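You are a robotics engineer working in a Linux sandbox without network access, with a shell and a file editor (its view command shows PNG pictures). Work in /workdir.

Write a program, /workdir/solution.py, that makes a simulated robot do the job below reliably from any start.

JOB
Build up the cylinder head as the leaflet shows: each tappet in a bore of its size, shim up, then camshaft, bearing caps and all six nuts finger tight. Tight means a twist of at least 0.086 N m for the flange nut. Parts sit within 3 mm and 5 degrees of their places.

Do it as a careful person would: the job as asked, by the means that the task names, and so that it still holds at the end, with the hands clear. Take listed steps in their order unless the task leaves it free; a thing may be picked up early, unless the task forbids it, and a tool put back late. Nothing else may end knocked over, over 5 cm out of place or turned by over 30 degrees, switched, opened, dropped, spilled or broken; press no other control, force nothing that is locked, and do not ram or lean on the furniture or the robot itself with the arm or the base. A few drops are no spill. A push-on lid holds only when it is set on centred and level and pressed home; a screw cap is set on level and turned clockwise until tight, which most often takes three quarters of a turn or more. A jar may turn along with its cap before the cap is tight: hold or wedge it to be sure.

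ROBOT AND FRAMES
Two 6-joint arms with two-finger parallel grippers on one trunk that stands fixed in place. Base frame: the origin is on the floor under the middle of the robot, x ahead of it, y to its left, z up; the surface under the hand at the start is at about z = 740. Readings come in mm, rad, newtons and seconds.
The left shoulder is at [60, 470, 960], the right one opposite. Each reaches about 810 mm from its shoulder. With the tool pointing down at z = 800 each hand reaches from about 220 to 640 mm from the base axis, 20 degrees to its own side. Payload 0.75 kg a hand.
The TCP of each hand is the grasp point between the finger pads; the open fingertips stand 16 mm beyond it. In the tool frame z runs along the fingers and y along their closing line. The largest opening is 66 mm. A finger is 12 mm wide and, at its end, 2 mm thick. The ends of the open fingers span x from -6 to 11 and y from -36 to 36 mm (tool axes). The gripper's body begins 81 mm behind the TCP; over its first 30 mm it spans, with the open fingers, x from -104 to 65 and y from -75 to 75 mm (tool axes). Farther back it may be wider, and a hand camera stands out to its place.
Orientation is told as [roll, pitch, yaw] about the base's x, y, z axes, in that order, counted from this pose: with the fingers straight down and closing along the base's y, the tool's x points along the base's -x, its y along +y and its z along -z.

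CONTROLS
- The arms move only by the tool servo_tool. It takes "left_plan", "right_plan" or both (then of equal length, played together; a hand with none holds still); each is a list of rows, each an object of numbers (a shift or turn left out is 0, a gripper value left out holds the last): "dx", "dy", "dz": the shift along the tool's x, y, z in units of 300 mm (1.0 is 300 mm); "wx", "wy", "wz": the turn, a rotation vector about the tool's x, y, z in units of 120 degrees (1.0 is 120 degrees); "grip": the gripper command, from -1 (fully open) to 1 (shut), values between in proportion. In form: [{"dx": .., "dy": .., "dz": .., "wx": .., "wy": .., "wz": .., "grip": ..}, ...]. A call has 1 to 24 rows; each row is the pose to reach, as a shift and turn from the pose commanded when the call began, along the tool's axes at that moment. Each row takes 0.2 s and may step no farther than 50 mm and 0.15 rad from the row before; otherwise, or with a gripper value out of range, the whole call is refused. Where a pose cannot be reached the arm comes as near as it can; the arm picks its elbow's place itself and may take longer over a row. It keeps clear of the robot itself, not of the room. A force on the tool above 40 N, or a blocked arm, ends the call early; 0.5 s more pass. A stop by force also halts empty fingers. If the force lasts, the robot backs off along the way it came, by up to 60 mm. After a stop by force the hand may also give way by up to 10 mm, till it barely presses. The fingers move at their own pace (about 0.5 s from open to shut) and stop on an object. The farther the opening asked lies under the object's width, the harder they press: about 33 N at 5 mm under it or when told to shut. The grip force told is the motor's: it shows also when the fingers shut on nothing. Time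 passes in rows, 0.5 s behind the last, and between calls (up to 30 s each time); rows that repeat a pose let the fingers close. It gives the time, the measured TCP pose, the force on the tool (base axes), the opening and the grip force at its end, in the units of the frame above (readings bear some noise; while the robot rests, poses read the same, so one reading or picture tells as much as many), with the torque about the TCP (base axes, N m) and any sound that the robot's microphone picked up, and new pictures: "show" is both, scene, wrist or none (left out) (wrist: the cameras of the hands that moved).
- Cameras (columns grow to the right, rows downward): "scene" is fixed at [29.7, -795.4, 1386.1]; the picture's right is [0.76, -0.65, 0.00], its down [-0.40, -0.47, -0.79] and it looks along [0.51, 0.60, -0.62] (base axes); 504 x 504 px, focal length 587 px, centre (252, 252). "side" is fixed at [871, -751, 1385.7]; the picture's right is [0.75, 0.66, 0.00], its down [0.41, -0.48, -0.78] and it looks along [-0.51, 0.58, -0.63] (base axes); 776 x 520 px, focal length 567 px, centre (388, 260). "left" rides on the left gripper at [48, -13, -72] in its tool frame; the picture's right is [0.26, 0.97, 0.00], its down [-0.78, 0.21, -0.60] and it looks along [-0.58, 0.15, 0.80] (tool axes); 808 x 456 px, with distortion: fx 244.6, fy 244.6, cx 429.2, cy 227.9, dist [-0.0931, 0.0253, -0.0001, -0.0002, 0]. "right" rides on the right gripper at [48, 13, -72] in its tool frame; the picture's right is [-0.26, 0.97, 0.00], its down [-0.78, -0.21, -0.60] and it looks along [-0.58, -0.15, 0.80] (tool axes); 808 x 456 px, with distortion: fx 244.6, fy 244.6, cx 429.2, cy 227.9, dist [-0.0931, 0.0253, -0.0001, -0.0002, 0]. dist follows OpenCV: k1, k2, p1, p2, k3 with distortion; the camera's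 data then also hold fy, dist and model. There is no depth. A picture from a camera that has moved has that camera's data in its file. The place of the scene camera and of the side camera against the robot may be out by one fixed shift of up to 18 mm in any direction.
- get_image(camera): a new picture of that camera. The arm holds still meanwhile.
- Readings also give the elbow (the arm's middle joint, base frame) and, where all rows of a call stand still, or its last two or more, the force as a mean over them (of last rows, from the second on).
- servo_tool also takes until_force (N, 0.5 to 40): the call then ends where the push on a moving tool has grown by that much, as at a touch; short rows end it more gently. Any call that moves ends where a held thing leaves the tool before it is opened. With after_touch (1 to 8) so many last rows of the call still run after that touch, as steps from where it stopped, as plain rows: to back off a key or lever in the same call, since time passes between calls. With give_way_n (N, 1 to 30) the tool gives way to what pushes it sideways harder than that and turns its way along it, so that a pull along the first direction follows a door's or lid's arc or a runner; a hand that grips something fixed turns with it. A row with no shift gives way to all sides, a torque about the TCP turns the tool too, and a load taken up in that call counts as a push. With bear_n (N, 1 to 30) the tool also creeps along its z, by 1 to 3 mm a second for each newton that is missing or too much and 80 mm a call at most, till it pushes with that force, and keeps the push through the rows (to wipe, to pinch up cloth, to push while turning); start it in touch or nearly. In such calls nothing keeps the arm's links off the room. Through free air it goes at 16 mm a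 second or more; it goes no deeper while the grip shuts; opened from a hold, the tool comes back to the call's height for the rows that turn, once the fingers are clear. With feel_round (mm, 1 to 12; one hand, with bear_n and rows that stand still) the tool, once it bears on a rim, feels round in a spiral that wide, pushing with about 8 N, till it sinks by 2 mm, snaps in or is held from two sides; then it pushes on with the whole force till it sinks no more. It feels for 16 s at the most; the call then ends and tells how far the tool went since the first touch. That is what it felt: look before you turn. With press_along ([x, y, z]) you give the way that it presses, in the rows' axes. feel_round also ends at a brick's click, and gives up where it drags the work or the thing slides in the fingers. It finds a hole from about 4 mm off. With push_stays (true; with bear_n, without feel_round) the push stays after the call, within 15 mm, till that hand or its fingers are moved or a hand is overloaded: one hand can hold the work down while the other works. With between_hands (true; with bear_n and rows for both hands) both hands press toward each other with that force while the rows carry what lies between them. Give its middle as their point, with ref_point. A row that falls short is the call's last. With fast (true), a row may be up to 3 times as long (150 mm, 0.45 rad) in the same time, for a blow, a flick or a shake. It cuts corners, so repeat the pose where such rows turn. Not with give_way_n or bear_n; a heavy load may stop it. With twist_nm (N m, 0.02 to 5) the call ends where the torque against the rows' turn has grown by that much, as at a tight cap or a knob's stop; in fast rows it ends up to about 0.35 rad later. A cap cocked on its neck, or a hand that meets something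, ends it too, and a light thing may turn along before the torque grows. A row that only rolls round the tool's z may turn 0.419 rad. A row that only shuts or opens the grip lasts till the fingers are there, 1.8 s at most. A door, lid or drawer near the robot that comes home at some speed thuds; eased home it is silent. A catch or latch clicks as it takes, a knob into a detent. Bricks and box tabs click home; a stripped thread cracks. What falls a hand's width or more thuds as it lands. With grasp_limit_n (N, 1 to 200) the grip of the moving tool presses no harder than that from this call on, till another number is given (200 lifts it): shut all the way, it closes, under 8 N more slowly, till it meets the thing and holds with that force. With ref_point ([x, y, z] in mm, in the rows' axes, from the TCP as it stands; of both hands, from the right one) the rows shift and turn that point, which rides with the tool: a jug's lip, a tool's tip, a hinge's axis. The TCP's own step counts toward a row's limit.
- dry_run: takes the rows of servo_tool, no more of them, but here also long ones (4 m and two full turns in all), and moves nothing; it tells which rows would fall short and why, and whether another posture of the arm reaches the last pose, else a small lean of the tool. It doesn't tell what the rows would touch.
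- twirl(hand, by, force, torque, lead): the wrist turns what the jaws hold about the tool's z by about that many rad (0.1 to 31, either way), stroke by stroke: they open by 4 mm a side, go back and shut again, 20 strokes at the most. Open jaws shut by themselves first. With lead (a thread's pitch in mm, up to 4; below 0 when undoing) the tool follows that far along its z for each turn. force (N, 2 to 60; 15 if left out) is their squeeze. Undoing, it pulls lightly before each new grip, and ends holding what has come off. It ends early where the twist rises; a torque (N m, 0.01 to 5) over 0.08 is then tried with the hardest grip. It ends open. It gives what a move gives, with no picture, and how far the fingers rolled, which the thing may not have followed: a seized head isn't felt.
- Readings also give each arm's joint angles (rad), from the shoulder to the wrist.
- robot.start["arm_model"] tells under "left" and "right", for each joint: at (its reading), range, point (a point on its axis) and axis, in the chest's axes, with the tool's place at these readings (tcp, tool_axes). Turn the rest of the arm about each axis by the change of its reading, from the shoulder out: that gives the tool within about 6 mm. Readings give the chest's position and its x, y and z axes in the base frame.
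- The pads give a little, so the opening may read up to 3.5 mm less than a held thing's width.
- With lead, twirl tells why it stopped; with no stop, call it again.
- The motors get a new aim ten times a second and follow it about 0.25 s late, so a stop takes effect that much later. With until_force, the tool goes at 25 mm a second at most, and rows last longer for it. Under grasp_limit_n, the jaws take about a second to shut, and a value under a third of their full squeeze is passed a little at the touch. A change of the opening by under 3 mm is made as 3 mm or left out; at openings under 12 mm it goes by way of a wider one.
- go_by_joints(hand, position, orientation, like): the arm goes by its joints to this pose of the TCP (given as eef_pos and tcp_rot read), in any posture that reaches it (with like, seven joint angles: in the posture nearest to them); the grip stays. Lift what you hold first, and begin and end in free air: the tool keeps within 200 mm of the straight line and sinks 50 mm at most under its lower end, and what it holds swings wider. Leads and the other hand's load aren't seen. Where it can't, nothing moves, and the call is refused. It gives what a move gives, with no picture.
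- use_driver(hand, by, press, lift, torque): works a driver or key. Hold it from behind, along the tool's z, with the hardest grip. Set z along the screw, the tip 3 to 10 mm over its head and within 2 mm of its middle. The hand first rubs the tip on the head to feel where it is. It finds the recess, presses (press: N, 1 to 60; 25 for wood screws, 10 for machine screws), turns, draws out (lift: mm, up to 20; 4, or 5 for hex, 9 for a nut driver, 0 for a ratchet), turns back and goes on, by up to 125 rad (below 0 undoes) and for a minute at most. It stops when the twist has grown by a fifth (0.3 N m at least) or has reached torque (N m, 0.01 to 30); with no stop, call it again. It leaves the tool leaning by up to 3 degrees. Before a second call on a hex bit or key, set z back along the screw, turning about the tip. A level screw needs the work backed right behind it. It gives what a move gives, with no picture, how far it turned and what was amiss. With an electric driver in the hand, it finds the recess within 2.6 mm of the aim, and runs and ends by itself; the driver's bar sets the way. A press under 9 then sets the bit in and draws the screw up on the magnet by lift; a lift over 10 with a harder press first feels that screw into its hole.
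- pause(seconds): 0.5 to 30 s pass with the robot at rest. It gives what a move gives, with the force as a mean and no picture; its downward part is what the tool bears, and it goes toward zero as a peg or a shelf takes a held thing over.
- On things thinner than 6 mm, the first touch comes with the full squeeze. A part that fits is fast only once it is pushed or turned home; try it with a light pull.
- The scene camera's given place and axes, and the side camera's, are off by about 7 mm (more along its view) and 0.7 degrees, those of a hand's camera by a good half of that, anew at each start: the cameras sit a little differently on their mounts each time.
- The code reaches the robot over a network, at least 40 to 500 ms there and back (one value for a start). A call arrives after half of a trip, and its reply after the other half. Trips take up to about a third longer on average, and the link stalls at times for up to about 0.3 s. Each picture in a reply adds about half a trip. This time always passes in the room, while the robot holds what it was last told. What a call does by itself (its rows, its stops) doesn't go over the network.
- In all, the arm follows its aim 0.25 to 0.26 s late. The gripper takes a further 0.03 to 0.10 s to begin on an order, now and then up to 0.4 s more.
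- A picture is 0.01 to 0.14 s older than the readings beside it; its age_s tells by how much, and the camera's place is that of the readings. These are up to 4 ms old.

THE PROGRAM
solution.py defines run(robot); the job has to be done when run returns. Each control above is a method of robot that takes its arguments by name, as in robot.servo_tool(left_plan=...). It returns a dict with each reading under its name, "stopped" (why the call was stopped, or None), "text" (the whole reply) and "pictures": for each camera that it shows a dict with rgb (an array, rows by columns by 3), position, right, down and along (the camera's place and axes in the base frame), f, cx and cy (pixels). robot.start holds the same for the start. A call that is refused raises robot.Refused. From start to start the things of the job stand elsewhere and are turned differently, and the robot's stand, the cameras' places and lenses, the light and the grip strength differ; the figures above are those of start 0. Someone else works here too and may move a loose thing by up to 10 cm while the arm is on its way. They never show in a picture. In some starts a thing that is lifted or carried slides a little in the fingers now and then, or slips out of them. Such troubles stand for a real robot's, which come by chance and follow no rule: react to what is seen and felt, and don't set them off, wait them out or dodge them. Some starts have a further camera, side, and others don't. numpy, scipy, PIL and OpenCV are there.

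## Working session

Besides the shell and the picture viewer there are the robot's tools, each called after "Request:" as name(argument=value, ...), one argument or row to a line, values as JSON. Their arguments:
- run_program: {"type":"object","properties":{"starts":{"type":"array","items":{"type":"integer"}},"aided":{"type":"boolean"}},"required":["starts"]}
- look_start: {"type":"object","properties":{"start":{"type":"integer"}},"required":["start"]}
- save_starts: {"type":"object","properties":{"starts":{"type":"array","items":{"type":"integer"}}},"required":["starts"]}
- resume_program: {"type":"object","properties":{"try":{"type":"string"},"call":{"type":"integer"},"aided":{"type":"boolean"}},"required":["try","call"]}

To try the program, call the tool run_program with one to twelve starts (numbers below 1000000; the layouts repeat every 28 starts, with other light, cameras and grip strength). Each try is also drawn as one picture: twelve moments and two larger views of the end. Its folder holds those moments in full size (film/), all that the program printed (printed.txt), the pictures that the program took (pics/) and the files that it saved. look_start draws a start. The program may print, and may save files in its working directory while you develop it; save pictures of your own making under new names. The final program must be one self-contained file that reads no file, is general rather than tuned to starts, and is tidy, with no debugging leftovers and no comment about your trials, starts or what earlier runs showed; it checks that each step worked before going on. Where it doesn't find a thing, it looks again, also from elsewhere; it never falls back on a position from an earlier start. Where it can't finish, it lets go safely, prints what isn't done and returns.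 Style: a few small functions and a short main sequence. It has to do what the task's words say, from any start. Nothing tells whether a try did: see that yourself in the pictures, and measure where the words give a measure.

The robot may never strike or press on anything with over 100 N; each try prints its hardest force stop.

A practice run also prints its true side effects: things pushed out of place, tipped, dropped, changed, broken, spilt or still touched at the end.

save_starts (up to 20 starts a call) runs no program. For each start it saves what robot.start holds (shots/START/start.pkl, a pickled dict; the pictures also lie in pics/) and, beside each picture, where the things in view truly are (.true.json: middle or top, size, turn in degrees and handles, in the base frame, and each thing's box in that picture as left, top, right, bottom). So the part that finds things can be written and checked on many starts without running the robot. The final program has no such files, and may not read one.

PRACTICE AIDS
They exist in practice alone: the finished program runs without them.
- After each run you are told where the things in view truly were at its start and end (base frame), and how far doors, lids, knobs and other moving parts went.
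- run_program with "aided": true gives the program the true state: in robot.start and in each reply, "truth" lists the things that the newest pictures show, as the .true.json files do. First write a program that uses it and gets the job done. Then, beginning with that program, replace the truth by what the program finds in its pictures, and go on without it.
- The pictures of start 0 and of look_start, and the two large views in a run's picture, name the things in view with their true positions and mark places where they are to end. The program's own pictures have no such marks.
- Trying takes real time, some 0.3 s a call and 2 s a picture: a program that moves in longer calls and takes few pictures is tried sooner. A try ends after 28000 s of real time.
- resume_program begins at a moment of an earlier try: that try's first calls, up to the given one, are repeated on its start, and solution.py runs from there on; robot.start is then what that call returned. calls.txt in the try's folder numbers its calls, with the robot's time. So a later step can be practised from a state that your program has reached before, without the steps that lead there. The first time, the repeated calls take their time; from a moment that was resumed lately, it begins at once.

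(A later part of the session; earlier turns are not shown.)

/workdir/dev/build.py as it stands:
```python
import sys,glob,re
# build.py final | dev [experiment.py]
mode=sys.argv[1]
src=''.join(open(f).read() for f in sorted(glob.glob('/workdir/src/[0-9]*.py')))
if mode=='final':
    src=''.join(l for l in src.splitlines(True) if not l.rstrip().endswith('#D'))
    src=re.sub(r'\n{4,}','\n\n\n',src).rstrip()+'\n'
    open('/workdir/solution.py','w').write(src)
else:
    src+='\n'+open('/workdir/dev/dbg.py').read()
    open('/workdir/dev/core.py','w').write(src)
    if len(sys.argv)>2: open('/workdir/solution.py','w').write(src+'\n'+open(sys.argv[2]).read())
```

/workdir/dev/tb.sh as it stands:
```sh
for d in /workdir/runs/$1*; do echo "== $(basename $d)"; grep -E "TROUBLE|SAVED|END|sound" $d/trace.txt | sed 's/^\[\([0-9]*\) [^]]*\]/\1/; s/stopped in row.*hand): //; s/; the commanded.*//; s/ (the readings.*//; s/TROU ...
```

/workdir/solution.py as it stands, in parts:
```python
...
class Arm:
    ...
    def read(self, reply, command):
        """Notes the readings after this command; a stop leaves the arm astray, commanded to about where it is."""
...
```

Request:
run_program(
  starts=[20,16,3,18,7,12],
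  aided=true,
)

```text
start 20: the program ran to its end; ended at 284 s after 168 calls; force stops 0; side effects: none; picture: runs/055_start20/film.png
truly, at the start (base frame, mm): large tappet middle [428.0, 262.0, 757.0], turned -67.0 degrees; small tappet middle [455.0, 197.0, 757.0], turned -67.0 degrees; large tappet middle [398.0, 174.0, 757.0], turned -67.0 degrees; small tappet middle [485.0, 286.0, 757.0], turned -67.0 degrees; large tappet middle [371.0, 238.0, 757.0], turned -67.0 degrees; small tappet middle [512.0, 221.0, 757.0], turned -67.0 degrees; camshaft middle [340.0, -72.0, 780.0], turned -82.0 degrees; bearing cap middle [456.0, -324.0, 754.0], turned -59.0 degrees; bearing cap middle [486.0, -374.0, 754.0], turned -59.0 degrees; bearing cap middle [515.0, -424.0, 754.0], turned -59.0 degrees; flange nut middle [388.0, -364.0, 750.0], turned -59.0 degrees; flange nut middle [348.0, -388.0, 750.0], turned -59.0 degrees; flange nut middle [418.0, -414.0, 750.0], turned -59.0 degrees; flange nut middle [378.0, -438.0, 750.0], turned -59.0 degrees; flange nut middle [447.0, -464.0, 750.0], turned -59.0 degrees; flange nut middle [408.0, -487.0, 750.0], turned -59.0 degrees
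truly, at the end (base frame, mm): large tappet middle [428.0, 262.0, 757.0], turned -67.0 degrees; small tappet middle [455.0, 197.0, 757.0], turned -67.0 degrees; large tappet middle [398.0, 174.0, 757.0], turned -67.0 degrees; small tappet middle [485.0, 286.0, 757.0], turned -67.0 degrees; large tappet middle [371.0, 238.0, 757.0], turned -67.0 degrees; small tappet middle [512.0, 221.0, 757.0], turned -67.0 degrees; camshaft middle [500.0, -91.0, 842.0], turned -90.0 degrees; bearing cap middle [456.0, -324.0, 754.0], turned -59.0 degrees; bearing cap middle [486.0, -374.0, 754.0], turned -59.0 degrees; bearing cap middle [515.0, -424.0, 754.0], turned -59.0 degrees; flange nut middle [388.0, -364.0, 750.0], turned -59.0 degrees; flange nut middle [348.0, -388.0, 750.0], turned -59.0 degrees; flange nut middle [418.0, -414.0, 750.0], turned -59.0 degrees; flange nut middle [378.0, -438.0, 750.0], turned -59.0 degrees; flange nut middle [447.0, -464.0, 750.0], turned -59.0 degrees; flange nut middle [408.0, -487.0, 750.0], turned -59.0 degrees

start 16: the program ran to its end; ended at 280 s after 151 calls; force stops 0; side effects: ch rest tipped; ch rest on the floor; picture: runs/055_start16/film.png
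truly, at the start (base frame, mm): large tappet middle [451.0, 213.0, 757.0], turned -72.0 degrees; small tappet middle [473.0, 147.0, 757.0], turned -72.0 degrees; large tappet middle [415.0, 127.0, 757.0], turned -72.0 degrees; small tappet middle [510.0, 233.0, 757.0], turned -72.0 degrees; large tappet middle [393.0, 194.0, 757.0], turned -72.0 degrees; small tappet middle [532.0, 166.0, 757.0], turned -72.0 degrees; camshaft middle [392.0, -115.0, 780.0], turned -86.0 degrees; bearing cap middle [533.0, -384.0, 754.0], turned -78.0 degrees; bearing cap middle [545.0, -441.0, 754.0], turned -78.0 degrees; bearing cap middle [557.0, -498.0, 754.0], turned -78.0 degrees; flange nut middle [456.0, -400.0, 750.0], turned -78.0 degrees; flange nut middle [411.0, -410.0, 750.0], turned -78.0 degrees; flange nut middle [468.0, -457.0, 750.0], turned -78.0 degrees; flange nut middle [423.0, -466.0, 750.0], turned -78.0 degrees; flange nut middle [479.0, -514.0, 750.0], turned -78.0 degrees; flange nut middle [434.0, -523.0, 750.0], turned -78.0 degrees
truly, at the end (base frame, mm): large tappet middle [451.0, 213.0, 757.0], turned -72.0 degrees; small tappet middle [473.0, 147.0, 757.0], turned -72.0 degrees; large tappet middle [415.0, 127.0, 757.0], turned -72.0 degrees; small tappet middle [510.0, 233.0, 757.0], turned -72.0 degrees; large tappet middle [393.0, 194.0, 757.0], turned -72.0 degrees; small tappet middle [532.0, 166.0, 757.0], turned -72.0 degrees; camshaft middle [550.0, -92.0, 842.0], turned -90.0 degrees; bearing cap middle [533.0, -384.0, 754.0], turned -78.0 degrees; bearing cap middle [545.0, -441.0, 754.0], turned -78.0 degrees; bearing cap middle [557.0, -498.0, 754.0], turned -78.0 degrees; flange nut middle [456.0, -400.0, 750.0], turned -78.0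 degrees; flange nut middle [411.0, -410.0, 750.0], turned -78.0 degrees; flange nut middle [468.0, -457.0, 750.0], turned -78.0 degrees; flange nut middle [423.0, -466.0, 750.0], turned -78.0 degrees; flange nut middle [479.0, -514.0, 750.0], turned -78.0 degrees; flange nut middle [434.0, -523.0, 750.0], turned -78.0 degrees
Only one hand can take the camshaft where it lies; this is more than its rated payload.

start 3: the program ran to its end; ended at 248 s after 157 calls; force stops 0; side effects: none; picture: runs/055_start3/film.png
truly, at the start (base frame, mm): large tappet middle [411.0, 238.0, 757.0], turned -75.0 degrees; small tappet middle [429.0, 170.0, 757.0], turned -75.0 degrees; large tappet middle [369.0, 154.0, 757.0], turned -75.0 degrees; small tappet middle [470.0, 254.0, 757.0], turned -75.0 degrees; large tappet middle [351.0, 222.0, 757.0], turned -75.0 degrees; small tappet middle [489.0, 187.0, 757.0], turned -75.0 degrees; camshaft middle [361.0, -143.0, 780.0], turned -92.0 degrees; bearing cap middle [500.0, -387.0, 754.0], turned -59.0 degrees; bearing cap middle [530.0, -437.0, 754.0], turned -59.0 degrees; bearing cap middle [560.0, -487.0, 754.0], turned -59.0 degrees; flange nut middle [432.0, -428.0, 750.0], turned -59.0 degrees; flange nut middle [393.0, -452.0, 750.0], turned -59.0 degrees; flange nut middle [462.0, -478.0, 750.0], turned -59.0 degrees; flange nut middle [423.0, -501.0, 750.0], turned -59.0 degrees; flange nut middle [492.0, -527.0, 750.0], turned -59.0 degrees; flange nut middle [453.0, -551.0, 750.0], turned -59.0 degrees
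truly, at the end (base frame, mm): large tappet middle [411.0, 238.0, 757.0], turned -75.0 degrees; small tappet middle [429.0, 170.0, 757.0], turned -75.0 degrees; large tappet middle [369.0, 154.0, 757.0], turned -75.0 degrees; small tappet middle [470.0, 254.0, 757.0], turned -75.0 degrees; large tappet middle [351.0, 222.0, 757.0], turned -75.0 degrees; small tappet middle [489.0, 187.0, 757.0], turned -75.0 degrees; camshaft middle [500.0, -92.0, 842.0], turned -90.0 degrees; bearing cap middle [500.0, -387.0, 754.0], turned -59.0 degrees; bearing cap middle [530.0, -437.0, 754.0], turned -59.0 degrees; bearing cap middle [560.0, -487.0, 754.0], turned -59.0 degrees; flange nut middle [432.0, -428.0, 750.0], turned -59.0 degrees; flange nut middle [393.0, -452.0, 750.0], turned -59.0 degrees; flange nut middle [462.0, -478.0, 750.0], turned -59.0 degrees; flange nut middle [423.0, -501.0, 750.0], turned -59.0 degrees; flange nut middle [492.0, -527.0, 750.0], turned -59.0 degrees; flange nut middle [453.0, -551.0, 750.0], turned -59.0 degrees

start 18: the program ran to its end; ended at 309 s after 175 calls; force stops 0; side effects: none; picture: runs/055_start18/film.png
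truly, at the start (base frame, mm): large tappet middle [597.0, 357.0, 757.0], turned -121.0 degrees; small tappet middle [561.0, 297.0, 757.0], turned -121.0 degrees; large tappet middle [508.0, 329.0, 757.0], turned -121.0 degrees; small tappet middle [650.0, 325.0, 757.0], turned -121.0 degrees; large tappet middle [544.0, 389.0, 757.0], turned -121.0 degrees; small tappet middle [614.0, 265.0, 757.0], turned -121.0 degrees; camshaft middle [351.0, -32.0, 780.0], turned -89.0 degrees; bearing cap middle [631.0, -287.0, 754.0], turned -96.0 degrees; bearing cap middle [626.0, -345.0, 754.0], turned -96.0 degrees; bearing cap middle [620.0, -402.0, 754.0], turned -96.0 degrees; flange nut middle [553.0, -279.0, 750.0], turned -96.0 degrees; flange nut middle [507.0, -275.0, 750.0], turned -96.0 degrees; flange nut middle [547.0, -337.0, 750.0], turned -96.0 degrees; flange nut middle [501.0, -333.0, 750.0], turned -96.0 degrees; flange nut middle [541.0, -395.0, 750.0], turned -96.0 degrees; flange nut middle [496.0, -390.0, 750.0], turned -96.0 degrees
truly, at the end (base frame, mm): large tappet middle [597.0, 357.0, 757.0], turned -121.0 degrees; small tappet middle [561.0, 297.0, 757.0], turned -121.0 degrees; large tappet middle [508.0, 329.0, 757.0], turned -121.0 degrees; small tappet middle [650.0, 325.0, 757.0], turned -121.0 degrees; large tappet middle [544.0, 389.0, 757.0], turned -121.0 degrees; small tappet middle [614.0, 265.0, 757.0], turned -121.0 degrees; camshaft middle [550.0, 8.0, 842.0], turned -90.0 degrees; bearing cap middle [631.0, -287.0, 754.0], turned -96.0 degrees; bearing cap middle [626.0, -345.0, 754.0], turned -96.0 degrees; bearing cap middle [620.0, -402.0, 754.0], turned -96.0 degrees; flange nut middle [553.0, -279.0, 750.0],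 turned -96.0 degrees; flange nut middle [507.0, -275.0, 750.0], turned -96.0 degrees; flange nut middle [547.0, -337.0, 750.0], turned -96.0 degrees; flange nut middle [501.0, -333.0, 750.0], turned -96.0 degrees; flange nut middle [541.0, -395.0, 750.0], turned -96.0 degrees; flange nut middle [496.0, -390.0, 750.0], turned -96.0 degrees

start 7: the program ran to its end; ended at 412 s after 214 calls; force stops 0; side effects: none; picture: runs/055_start7/film.png
truly, at the start (base frame, mm): large tappet middle [388.0, 378.0, 757.0], turned -80.0 degrees; small tappet middle [401.0, 309.0, 757.0], turned -80.0 degrees; large tappet middle [340.0, 298.0, 757.0], turned -80.0 degrees; small tappet middle [449.0, 389.0, 757.0], turned -80.0 degrees; large tappet middle [327.0, 367.0, 757.0], turned -80.0 degrees; small tappet middle [462.0, 320.0, 757.0], turned -80.0 degrees; camshaft middle [365.0, 62.0, 780.0], turned -89.0 degrees; bearing cap middle [527.0, -175.0, 754.0], turned -72.0 degrees; bearing cap middle [546.0, -230.0, 754.0], turned -72.0 degrees; bearing cap middle [564.0, -285.0, 754.0], turned -72.0 degrees; flange nut middle [452.0, -200.0, 750.0], turned -72.0 degrees; flange nut middle [409.0, -215.0, 750.0], turned -72.0 degrees; flange nut middle [471.0, -255.0, 750.0], turned -72.0 degrees; flange nut middle [427.0, -270.0, 750.0], turned -72.0 degrees; flange nut middle [489.0, -310.0, 750.0], turned -72.0 degrees; flange nut middle [445.0, -325.0, 750.0], turned -72.0 degrees
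truly, at the end (base frame, mm): large tappet middle [388.0, 378.0, 757.0], turned -80.0 degrees; small tappet middle [401.0, 309.0, 757.0], turned -80.0 degrees; large tappet middle [340.0, 298.0, 757.0], turned -80.0 degrees; small tappet middle [449.0, 389.0, 757.0], turned -80.0 degrees; large tappet middle [327.0, 367.0, 757.0], turned -80.0 degrees; small tappet middle [462.0, 320.0, 757.0], turned -80.0 degrees; camshaft middle [500.0, 58.0, 842.0], turned -90.0 degrees; bearing cap middle [527.0, -175.0, 754.0], turned -72.0 degrees; bearing cap middle [546.0, -230.0, 754.0], turned -72.0 degrees; bearing cap middle [564.0, -285.0, 754.0], turned -72.0 degrees; flange nut middle [452.0, -200.0, 750.0], turned -72.0 degrees; flange nut middle [409.0, -215.0, 750.0], turned -72.0 degrees; flange nut middle [471.0, -255.0, 750.0], turned -72.0 degrees; flange nut middle [427.0, -270.0, 750.0], turned -72.0 degrees; flange nut middle [489.0, -310.0, 750.0], turned -72.0 degrees; flange nut middle [445.0, -325.0, 750.0], turned -72.0 degrees

start 12: the program ran to its end; ended at 325 s after 172 calls; force stops 0; side effects: none; picture: runs/055_start12/film.png
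truly, at the start (base frame, mm): large tappet middle [539.0, 359.0, 757.0], turned -70.0 degrees; small tappet middle [562.0, 293.0, 757.0], turned -70.0 degrees; large tappet middle [504.0, 272.0, 757.0], turned -70.0 degrees; small tappet middle [597.0, 379.0, 757.0], turned -70.0 degrees; large tappet middle [480.0, 338.0, 757.0], turned -70.0 degrees; small tappet middle [621.0, 313.0, 757.0], turned -70.0 degrees; camshaft middle [413.0, 6.0, 780.0], turned -95.0 degrees; bearing cap middle [681.0, -296.0, 754.0], turned -122.0 degrees; bearing cap middle [650.0, -345.0, 754.0], turned -122.0 degrees; bearing cap middle [619.0, -394.0, 754.0], turned -122.0 degrees; flange nut middle [615.0, -254.0, 750.0], turned -122.0 degrees; flange nut middle [576.0, -229.0, 750.0], turned -122.0 degrees; flange nut middle [584.0, -303.0, 750.0], turned -122.0 degrees; flange nut middle [545.0, -278.0, 750.0], turned -122.0 degrees; flange nut middle [553.0, -352.0, 750.0], turned -122.0 degrees; flange nut middle [514.0, -327.0, 750.0], turned -122.0 degrees
truly, at the end (base frame, mm): large tappet middle [539.0, 359.0, 757.0], turned -70.0 degrees; small tappet middle [562.0, 293.0, 757.0], turned -70.0 degrees; large tappet middle [504.0, 272.0, 757.0], turned -70.0 degrees; small tappet middle [597.0, 379.0, 757.0], turned -70.0 degrees; large tappet middle [480.0, 338.0, 757.0], turned -70.0 degrees; small tappet middle [621.0, 313.0, 757.0], turned -70.0 degrees; camshaft middle [600.0, 8.0, 842.0], turned -90.0 degrees; bearing cap middle [681.0, -296.0, 754.0], turned -122.0 degrees; bearing cap middle [650.0, -345.0, 754.0], turned -122.0 degrees; bearing cap middle [619.0, -394.0, 754.0], turned -122.0 degrees; flange nut middle [615.0, -254.0, 750.0], turned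 -122.0 degrees; flange nut middle [576.0, -229.0, 750.0], turned -122.0 degrees; flange nut middle [584.0, -303.0, 750.0], turned -122.0 degrees; flange nut middle [545.0, -278.0, 750.0], turned -122.0 degrees; flange nut middle [553.0, -352.0, 750.0], turned -122.0 degrees; flange nut middle [514.0, -327.0, 750.0], turned -122.0 degrees
```

```bash
cd /workdir && sh dev/tb.sh 055 | cut -c1-170 | head -50; python3 dev/build.py final && wc -l solution.py && awk 'length>120' solution.py | wc -l; grep -n -E "trace\(|#D|keep\(|Spy|truth|open\(|pickle|versus" solution.py | head; python3 -c "import ast;ast.parse(open('solution.py').read());print('ok')"; cp solution.py tmp/final_056.py; rm -rf tmp/src_056; cp -r src tmp/src_056
```

```text
== 055_start12
#5 [77 TROUBLE with both the camshaft was DROPPED] [96 camshaft was DROPPED] #6 [172 END] 
== 055_start16
#5 [76 TROUBLE with both the camshaft was DROPPED] [94 !! sound ['heard: thud']] [95 camshaft was DROPPED] #6 [151 END] 
== 055_start18
#5 [81 TROUBLE with both the camshaft was DROPPED] [100 camshaft was DROPPED] #6 [175 END] 
== 055_start20
#5 [79 TROUBLE with both the camshaft was DROPPED] [99 camshaft was DROPPED] #6 [168 END] 
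== 055_start3
#5 [73 TROUBLE with both the camshaft was DROPPED] [83 camshaft was DROPPED] #6 [157 END] 
== 055_start7
#5 [73 TROUBLE with both the camshaft was DROPPED] [92 camshaft was DROPPED] [133 TROUBLE with both the fingers missed the camshaft] [133 fingers missed the camshaft] #6 
1960 solution.py
0
ok
```

```bash
cd /workdir && cat src/6_plan.py
```

```text
# ---------------------------------------------------------------- planning

OVER_STUDS = DECK + 102


class Stop(namedtuple("Stop", "frame cost guided short tips", defaults=(0, 0, 0, False))):
    """A pose to let a part go in.

    guided: how far it has by then gone into its seat; short: how far over it the hand may begin to run out of room;
    tips: whether it will tip from there into another pose.
    """


Route = namedtuple("Route", "cost arm hold stops drags", defaults=[False])


def cheapest(routes):
    return min(routes, key=lambda route: route.cost)


class Scene:
    """What is known of the bench, and which ways of moving a part it leaves free."""

    def __init__(self, arms, head):
        self.arms, self.head, self.cradle, self.cradle_home = arms, head, None, None
        self.parts, self.first_places, self.snags = [], [], []
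        self.bare_spots = {arm.side: [] for arm in arms}

    def things(self, without=None):
        leaflet = self.head @ shift([0, -200, BENCH - DECK]) @ turn(32 * DEG * X)
        fixtures = [(HEAD, self.head), (BEAM, np.eye(4)), (LEAFLET, leaflet)]
        fixtures += [(CRADLE.shape, self.cradle)] * (self.cradle is not None)
        return fixtures + [(part.kind.shape, part.frame) for part in self.parts if part is not without]

    def add(self, part):
        """Notes a part; where it stood untouched is a place to put one down, and the camshaft shows its cradle's."""
        self.parts.append(part)
        if not part.doubtful:
            self.first_places.append((part.kind, part.frame))
            if part.kind is CAMSHAFT and abs(part.frame[2, 3] - PLATE - 28) < 7:
                self.cradle = self.cradle_home = upright([*part.frame[:2, 3], PLATE], heading(part.frame))

    def missing(self, kind):
        return sum(seat.kind is kind for seat in SEATS) - sum(part.kind is kind for part in self.parts)

    def top_under(self, point):
        """The height of the deck, the cradle's plate or the bench, whichever lies under this point."""
        return max((frame[2, 3] for shape, frame in self.things() if shape in (HEAD, CRADLE.shape)
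                    and np.all(np.abs(carried(inverse(frame), point))[:2] < shape.high[:2])), default=BENCH)

    def settle(self, part, eye):
        """Brings a cap or nut that seems sunk in a top up to it, along the line of sight."""
        shape, ray = part.kind.shape, eye - part.middle
        sunk = self.top_under(part.middle) + min(shape.high - shape.low) / 2 - part.middle[2]
        if part.kind in (CAP, NUT) and 0 < sunk < 18:
            part.frame = shift(sunk * ray / ray[2]) @ part.frame

    def gaps(self, spots, without, enough):
        """How far each spot lies from anything, up to what is enough."""
        gaps = np.minimum(spots[:, 2] - BENCH + 1, enough)
        for shape, frame in self.things(without):
            corners, near = carried(frame, shape.skin), np.arange(len(spots))
            for axis in (2, 1, 0):
                values = spots[near, axis]
                near = near[(values > corners[:, axis].min() - enough) & (values < corners[:, axis].max() + enough)]
            if len(near):
                gaps[near] = np.minimum(gaps[near], shape.distance(carried(inverse(frame), spots[near])))
        return gaps

    def clearance(self, tools, points, without, enough):
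        """For each pose, how near these points of the tool come to anything; the hand's body gets a margin."""
        margins = np.clip(-points[:, 2] / 8 - 4, 0, 12)
        cells, cell = np.unique(20 * np.round(points / 20), axis=0, return_inverse=True)
        rough = self.gaps(carried(tools, cells).reshape(-1, 3), without, enough + 30).reshape(len(tools), -1)
        gaps = rough[:, cell.ravel()] - length(points - cells[cell.ravel()]) - margins
        tool, point = np.nonzero(gaps < enough)
        spots = np.einsum("nij,nj->ni", tools[tool, :3, :3], points[point]) + tools[tool, :3, 3]
        gaps[tool, point] = self.gaps(spots, without, enough + 12) - margins[point]
        return np.minimum(gaps.min(1), enough)

    def leeway(self, arm, path):
        """How near the hand and its load come to anything on the way through these motor angles."""
        points = gripper_points(arm.opening, arm.opening)
        if arm.load:
            points = np.r_[points, carried(inverse(arm.grasp), arm.load.kind.shape.skin)]
        return self.clearance(np.array([arm.tool_at(motors) for motors in path]), points, arm.load, 20).min()

    def widest(self, tool, width, part, most=16):
        """How far the fingers may open round a part."""
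        return next((opening for opening in np.minimum(width + np.arange(most, 7, -4), 66)
                     if self.clearance(tool[None], gripper_points(width, opening), part, 3)[0] > 1.5), width + 5)

    def effort(self, arm, tools, width, part, rise=40):
        """What it costs the arm to hold something that wide in each pose; a further move would cost 1."""
        room = np.minimum(arm.room(tools), arm.room(raised(tools, rise)))
        steep = np.maximum(np.pi - lean(tools) - 50 * DEG, 0)
        strain = part.fallen * (np.pi - lean(tools)) ** 2 / 2
        if part.kind is CAMSHAFT:
            strain = 3 * np.maximum(arm.motors_for(tools)[:, 1] - 0.8, 0)
        for snag in self.snags:
            alike = (tools[:, :3, 1:3] * snag[:3, 1:3]).sum(1) ** 2 > 0.9
            strain += 0.4 * (length((tools[:, :3, 3] - snag[:3, 3]) / [20, 20, 70]) < 1) * alike[:, 0] * alike.sum(1)
        ease, fits = np.zeros(len(tools)), (room > 0) & (steep < 25 * DEG)
        if fits.any():
            gap = self.clearance(tools[fits], gripper_points(width, width + 5), part, 2.8)
            ease[fits] = np.minimum(room[fits] / 0.15, (gap - 0.3) / 2.5)
        return np.where(ease > 0, 3 * (1 - ease) ** 2 + np.maximum(0.6 - room, 0) / 3 + steep + strain, np.inf)

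    def efforts(self, arm, part, hold, stops):
        """The effort of a hold on the part at each of these stops, for each of the part's spins."""
        frames = np.array([raised(stop.frame, stop.short) for stop in stops])
        tools = frames[:, None] @ part.kind.spins @ hold.tool
        skews, costs = np.abs(tools[..., 2, 1]) * part.fallen, np.full(tools.shape[:2], np.inf)
        level = skews < [[0.6 if stop.frame is part.frame else 0.02] for stop in stops]
        if level.any():
            costs[level] = self.effort(arm, tools[level], hold.width, part) + skews[level]
        return costs

    def jammed(self, part, seat):
        """Whether a tappet or cap that is not down has at least entered its guide."""
        offset = carried(inverse(self.head @ seat.frame), part.frame[:3, 3])
        return part.kind not in (CAMSHAFT, NUT) and length(offset[:2]) < 3 and offset[2] < part.kind.entry - 2

    def bedded(self, part):
        """Whether this is the camshaft and it lies in its saddles; where it is rolled, its lobes may hold it up."""
        if part.kind is not CAMSHAFT:
            return False
        home = self.home(part, CAMSHAFT_SEAT)
        offset, roll = (part.frame - home)[:3, 3] @ self.head[:3, :3], apart(home, part.frame)[0]
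        return bool(np.all(np.abs(offset) < [2.5, 5, 2.5 + 7 * np.sin(roll)]))

    def heaves(self, arm, part, hold, stops):
        """What it costs on the way to each stop if the shoulder is too weak to rise with the camshaft."""
        if not hold.weight or self.bedded(part):
            return np.zeros(len(stops))
        motors = arm.motors_for(np.array([part.frame] + [stop.frame for stop in stops]) @ hold.tool)
        weak = arm.torques(motors[0], hold.weight)[1] > SHOULDER_LIFTS - 0.2
        return weak * (0.5 + 60 * np.maximum(motors[0, 1] - motors[1:, 1], 0))

    def home(self, part, seat):
        """Of the poses in which a part may sit in this seat, the nearest to its own."""
        homes = [self.head @ seat.frame @ way @ spin for way in seat.turns for spin in part.kind.spins]
        return min(homes, key=lambda home: apart(home, part.frame)[0])

    def goals(self, seat, cramped):
        """The stops at which a part may be let go at its seat; where it is cramped, also rolled or leaning."""
        frame, guided = raised(self.head @ seat.frame, seat.kind.aim), seat.kind.entry - seat.kind.aim
        shorts = [0] if seat.kind is NUT else [0, 2.5]
        ways = [(way, lean(way) + short / 6, short) for way in seat.turns for short in shorts]
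        if cramped and seat.kind is CAMSHAFT:
            ways += [(way @ turn(roll * DEG * X), lean(way) + 0.8 + 1.5 * bool(roll) + abs(roll) / 25, 5)
                     for way in seat.turns for roll in range(-60, 60, 10)]
        elif cramped and seat.kind in (LARGE, SMALL):
            ways += [(upright(3 * Z, way * DEG) @ turn(tilt * DEG * Y), 0.6 + tilt ** 2 / 50, 1)
                     for tilt in (3, 6, 9) for way in range(30, 151, 30)]
        return [Stop(frame @ way, cost, guided - way[2, 3], short) for way, cost, short in ways]

    def free(self, spots, part):
        """Those of the spots that no other loose part is near."""
        others = [other.middle for other in self.parts if other is not part and not other.seat]
        return [spot for spot in spots if all(length(spot - other) > 40 for other in others)]

    def relay_spots(self, part):
        """Where a small part can be stood: in its tray, on the deck, and on the cradle or where that has left."""
        spots = [frame[:3, 3] for kind, frame in self.first_places if kind is part.kind]
        if part.kind is not CAP:
            spots += [carried(self.head, [along, side, 0]) for along in (-126, -46, 46, 126) for side in (-33, 33)]
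        if part.kind in (CAP, NUT) and self.cradle_home is not None:
            stand = raised(self.cradle_home, BENCH + 2 - PLATE) if self.cradle is None else self.cradle
            spots += [carried(stand, along * X) for along in (-46, -23, 0)]
        return nearest(self.free(spots, part), part.middle)

    def landings(self, part):
        """Spots, each with a cost, where a small part can be taken again however it comes to lie."""
        trays = self.free([frame[:3, 3] for kind, frame in self.first_places if kind is not CAMSHAFT], part)
        landings = [(spot, 3) for spot in self.relay_spots(part)[:1] if part.kind in (LARGE, SMALL)]
        for arm in self.arms:
            landings += [(spot, 0) for spot in self.free(self.bare_spots[arm.side], part)]
            landings += [(spot, 0.3) for spot in nearest(trays, arm.handiest)[:1]]
        return landings

    def relays(self, part):
        """Poses in which a part can be put down, to be taken again in another way."""
        if part.kind is CAMSHAFT:
            return [frame if self.cradle is None else raised(self.cradle, 28)
                    for kind, frame in self.first_places if kind is CAMSHAFT]
        yaws = np.radians(range(0, 360 // len(part.kind.spins), 10))
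        return [upright(spot, yaw) for spot in self.relay_spots(part) for yaw in yaws]

    def rightings(self, part):
        """The stops at which a fallen part stands again or tips onto its foot, and those on the way there."""
        shape = part.kind.shape
        ways = [(raised(turn(20 * DEG * axis), half / 3), True) for axis, half in zip((Y, X), shape.high)]
        ways += [(lying.frame, False) for lying in part.kind.rests[2:]]
        ways = [(shift(carried(way, shape.middle) * [-1, -1, 0]) @ way, tips) for way, tips in ways]
        return [Stop(upright(spot, yaw * DEG) @ way, cost if tips else np.inf, tips=tips)
                for spot, cost in self.landings(part) for yaw in range(0, 360, 20) for way, tips in ways]

    def dumps(self, arm):
        """The stops at which a hand can put down a small part, however it holds it."""
        stops = []
        for (spot, cost), tilt in itertools.product(self.landings(arm.load), (0, 25 * DEG)):
            frame = pointing(arm.bearing(spot), tilt) @ inverse(arm.hold.tool)
            skin = carried(frame, arm.load.kind.shape.skin)
            frame = shift(spot - [*skin.mean(0)[:2], skin[:, 2].min()]) @ frame
            stops += [Stop(raised(frame, height), cost + 8 + height, tips=True) for height in (0, 4, 12, 25)]
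        return stops * (arm.load.kind is not CAMSHAFT)

    def route(self, part, stops):
        """The cheapest way over these stops: its cost, its first arm and hold, and what it costs from each stop on."""
        holds = part.kind.holds * (not part.fallen) + part.kind.rolls * (part.fallen or self.bedded(part))
        takes = list(itertools.product(self.arms, holds))
        efforts = np.array([self.efforts(arm, part, hold, [Stop(part.frame), *stops]).min(1) for arm, hold in takes])
        costs = finals = np.array([stop.cost for stop in stops], float)
        for _ in range(5):
            totals = efforts + (efforts[:, 1:] + costs).min(1, keepdims=True) + [[hold.cost + 1] for _, hold in takes]
            costs = np.where(finals < np.inf, finals, totals[:, 1:].min(0))
        stops = [stop._replace(cost=cost) for stop, cost in zip(stops, costs)]
        firsts = [effort[0] + hold.cost + 1 + (effort[1:] + costs + self.heaves(arm, part, hold, stops)).min()
                  for effort, (arm, hold) in zip(efforts, takes)]
        return Route(min(firsts), *takes[np.argmin(firsts)], stops)

    def rescue(self, part):
        """The easiest way to get hold of a part that lies awkwardly, so as to put it down elsewhere."""
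        flips = UPRIGHT, raised(OVER, part.kind.shape.high[2])
        holds = part.kind.rolls + [hold._replace(tool=flip @ hold.tool) for hold in part.kind.holds for flip in flips]
        return cheapest(Route(self.efforts(arm, part, hold, [Stop(part.frame)]).min() + hold.cost, arm, hold, [])
                        for arm in self.arms for hold in holds)

    def slides(self, part):
        """The poses into which the camshaft can be dragged without meeting anything or leaving its top."""
        axis, frames = carried(part.frame, np.arange(-130, 171, 5)[:, None] * X), []
        least, top = self.gaps(axis, part, 18).min() - 2, self.top_under(part.middle)
        for way, far in itertools.product(spins(2 if top == PLATE else 8) @ part.frame[:, 0], (18, 40)):
            step = far * unit(way[:3] * [1, 1, 0])
            swept = np.concatenate([axis + share * step for share in (0.25, 0.5, 0.75, 1)])
            now, then = np.abs(carried(inverse(self.head), [part.middle, part.middle + step])[:, 1])
            level = self.top_under(part.middle + step) == top
            if level and then < max(now + 5, 200) and self.gaps(swept, part, 18).min() > least:
                frames.append(shift(step) @ part.frame)
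        return frames

    def plan_drags(self, part, goals):
        """The ways to drag the camshaft by any lobe to where it can be lifted by the balanced one."""
        stops = self.route(part, goals + [Stop(frame, np.inf) for frame in self.slides(part)]).stops[len(goals):]
        routes = []
        for arm, hold in itertools.product(self.arms, part.kind.rolls * bool(stops)):
            first, *efforts = self.efforts(arm, part, hold, [Stop(part.frame), *stops])[:, 0]
            costs = first + hold.cost + 2 + np.add(efforts, [stop.cost for stop in stops])
            routes.append(Route(costs.min(), arm, hold, [stops[costs.argmin()]], True))
        return routes

    def plan_end(self, arm, part, holds, stops):
        """The easiest way for an arm to carry one end of the camshaft straight up and across to these stops."""
        up, over = (raised(frame, OVER_STUDS - frame[2, 3]) for frame in (part.frame, stops[0].frame))
        way, routes = between(part.frame, up, 8) + between(up, over, 8), [Route(np.inf, arm, None, stops)]
        for hold in holds:
            if arm.room(way @ hold.tool, WRIST).min() > 0.05:
                first, *lasts = self.efforts(arm, part, hold, [Stop(part.frame), *stops])[:, 0]
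                costs = self.heaves(arm, part, hold, stops) + lasts + [stop.short / 3 for stop in stops]
                routes.append(Route(first + hold.cost + costs.min(), arm, hold, stops))
        return cheapest(routes)

    def plan_shared(self, part, seat):
        """The holds by which both hands share the camshaft's weight, and its stop; None unless both reach it."""
        if part.kind is not CAMSHAFT or self.bedded(part) or part.frame[1, 0] < 0.9:
            return None
        stops = sorted(self.goals(seat, False), key=lambda stop: apart(stop.frame, part.frame)[0])[:2]
        ends = [self.plan_end(arm, part, holds, stops) for arm, holds in zip(self.arms, END_HOLDS)]
        trace("PLAN camshaft SHARED", part.frame[:3, 3], [float(end.cost) for end in ends], [end.hold and tilt_of(end.hold) for end in ends]) #D
        return ([end.hold for end in ends], stops[0]) if sum(end.cost for end in ends) < 12 else None

    def plan(self, part, seat, thorough=False):
        """The route straight to the seat if that is easy, or else the best by way of relays.

        Where the light cradle leaves no room round the camshaft, the fingers may push it aside.
        """
        self.settle(part, part.middle + Z)
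        route = self.route(part, self.rightings(part) if part.fallen else self.goals(seat, False))
        if not part.fallen and (thorough or route.cost > 2.2):
            relays = [Stop(frame, np.inf) for frame in self.relays(part) if thorough or part.kind is not CAMSHAFT]
            route = self.route(part, self.goals(seat, True) + relays)
        if route.cost == np.inf and part.kind is not CAMSHAFT:
            route = self.rescue(part)._replace(stops=route.stops)
        elif route.cost > 9 and part.kind is CAMSHAFT and not (thorough or self.bedded(part)):
            route = cheapest([route, *self.plan_drags(part, self.goals(seat, True))])
            if route.cost == np.inf and self.cradle is not None:
                self.cradle = None
                return self.plan(part, seat)
        trace("PLAN", part.kind.name, part.frame[:3, 3], route.arm.side, float(route.cost), "tilt", tilt_of(route.hold), "FALLEN" * part.fallen, "DRAG %s" % (route.stops[0].frame - part.frame)[:3, 3] if route.drags else "") #D
        return route

    def choose_stop(self, arm, part, hold, stops):
        """Of these stops and their spins, the best for an arm that holds the part so."""
        costs = self.efforts(arm, part, hold, stops) + [[stop.cost] for stop in stops]
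        costs += self.heaves(arm, part, hold, stops)[:, None]
        if costs.min() == np.inf:
            raise Trouble(f"no room for the hand with the {part.kind.name}")
        index, spin = np.unravel_index(costs.argmin(), costs.shape)
        return stops[index]._replace(frame=stops[index].frame @ part.kind.spins[spin])

    def plan_touch(self, part):
        """The arm, and its pose with the shut fingers just over the high side of a part."""
        top = carried(part.frame, part.kind.shape.high[2] * Z + 7 * unit(part.frame[2, :3] * [1, 1, 0]))
        tools = np.concatenate([shift(top) @ spins(36) @ hold.tool for hold in pinches(0, 0)])
        costs = np.array([self.effort(arm, tools, 0, part) - lean(tools) for arm in self.arms])
        if costs.min() == np.inf:
            raise Trouble(f"the {part.kind.name} is out of reach")
        return self.arms[costs.min(1).argmin()], tools[costs.min(0).argmin()]

    def plan_strokes(self, nut):
        """The arm, the hold and the azimuth at which a clockwise sixth of a turn begins."""
        choices, frames = [], shift((self.head @ nut.seat.frame)[:3, 3]) @ spins(72)
        for arm, hold in itertools.product(self.arms, pinches(18, 4.2, SIXTH / 2, step=2.5)):
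            tools = frames @ hold.tool
            efforts = [self.effort(arm, raised(tools, height), hold.width, nut, 0) for height in (0, NUT.aim)]
            costs = hold.cost + np.max([np.roll(efforts, back, 1) for back in range(13)], axis=(0, 1))
            choices.append((costs.min(), arm, hold, costs.argmin() * 5 * DEG))
        cost, *choice = min(choices, key=lambda choice: choice[0])
        trace("strokes cost", float(cost)) #D
        if cost == np.inf:
            raise Trouble("no room to turn the nut")
        return choice
```

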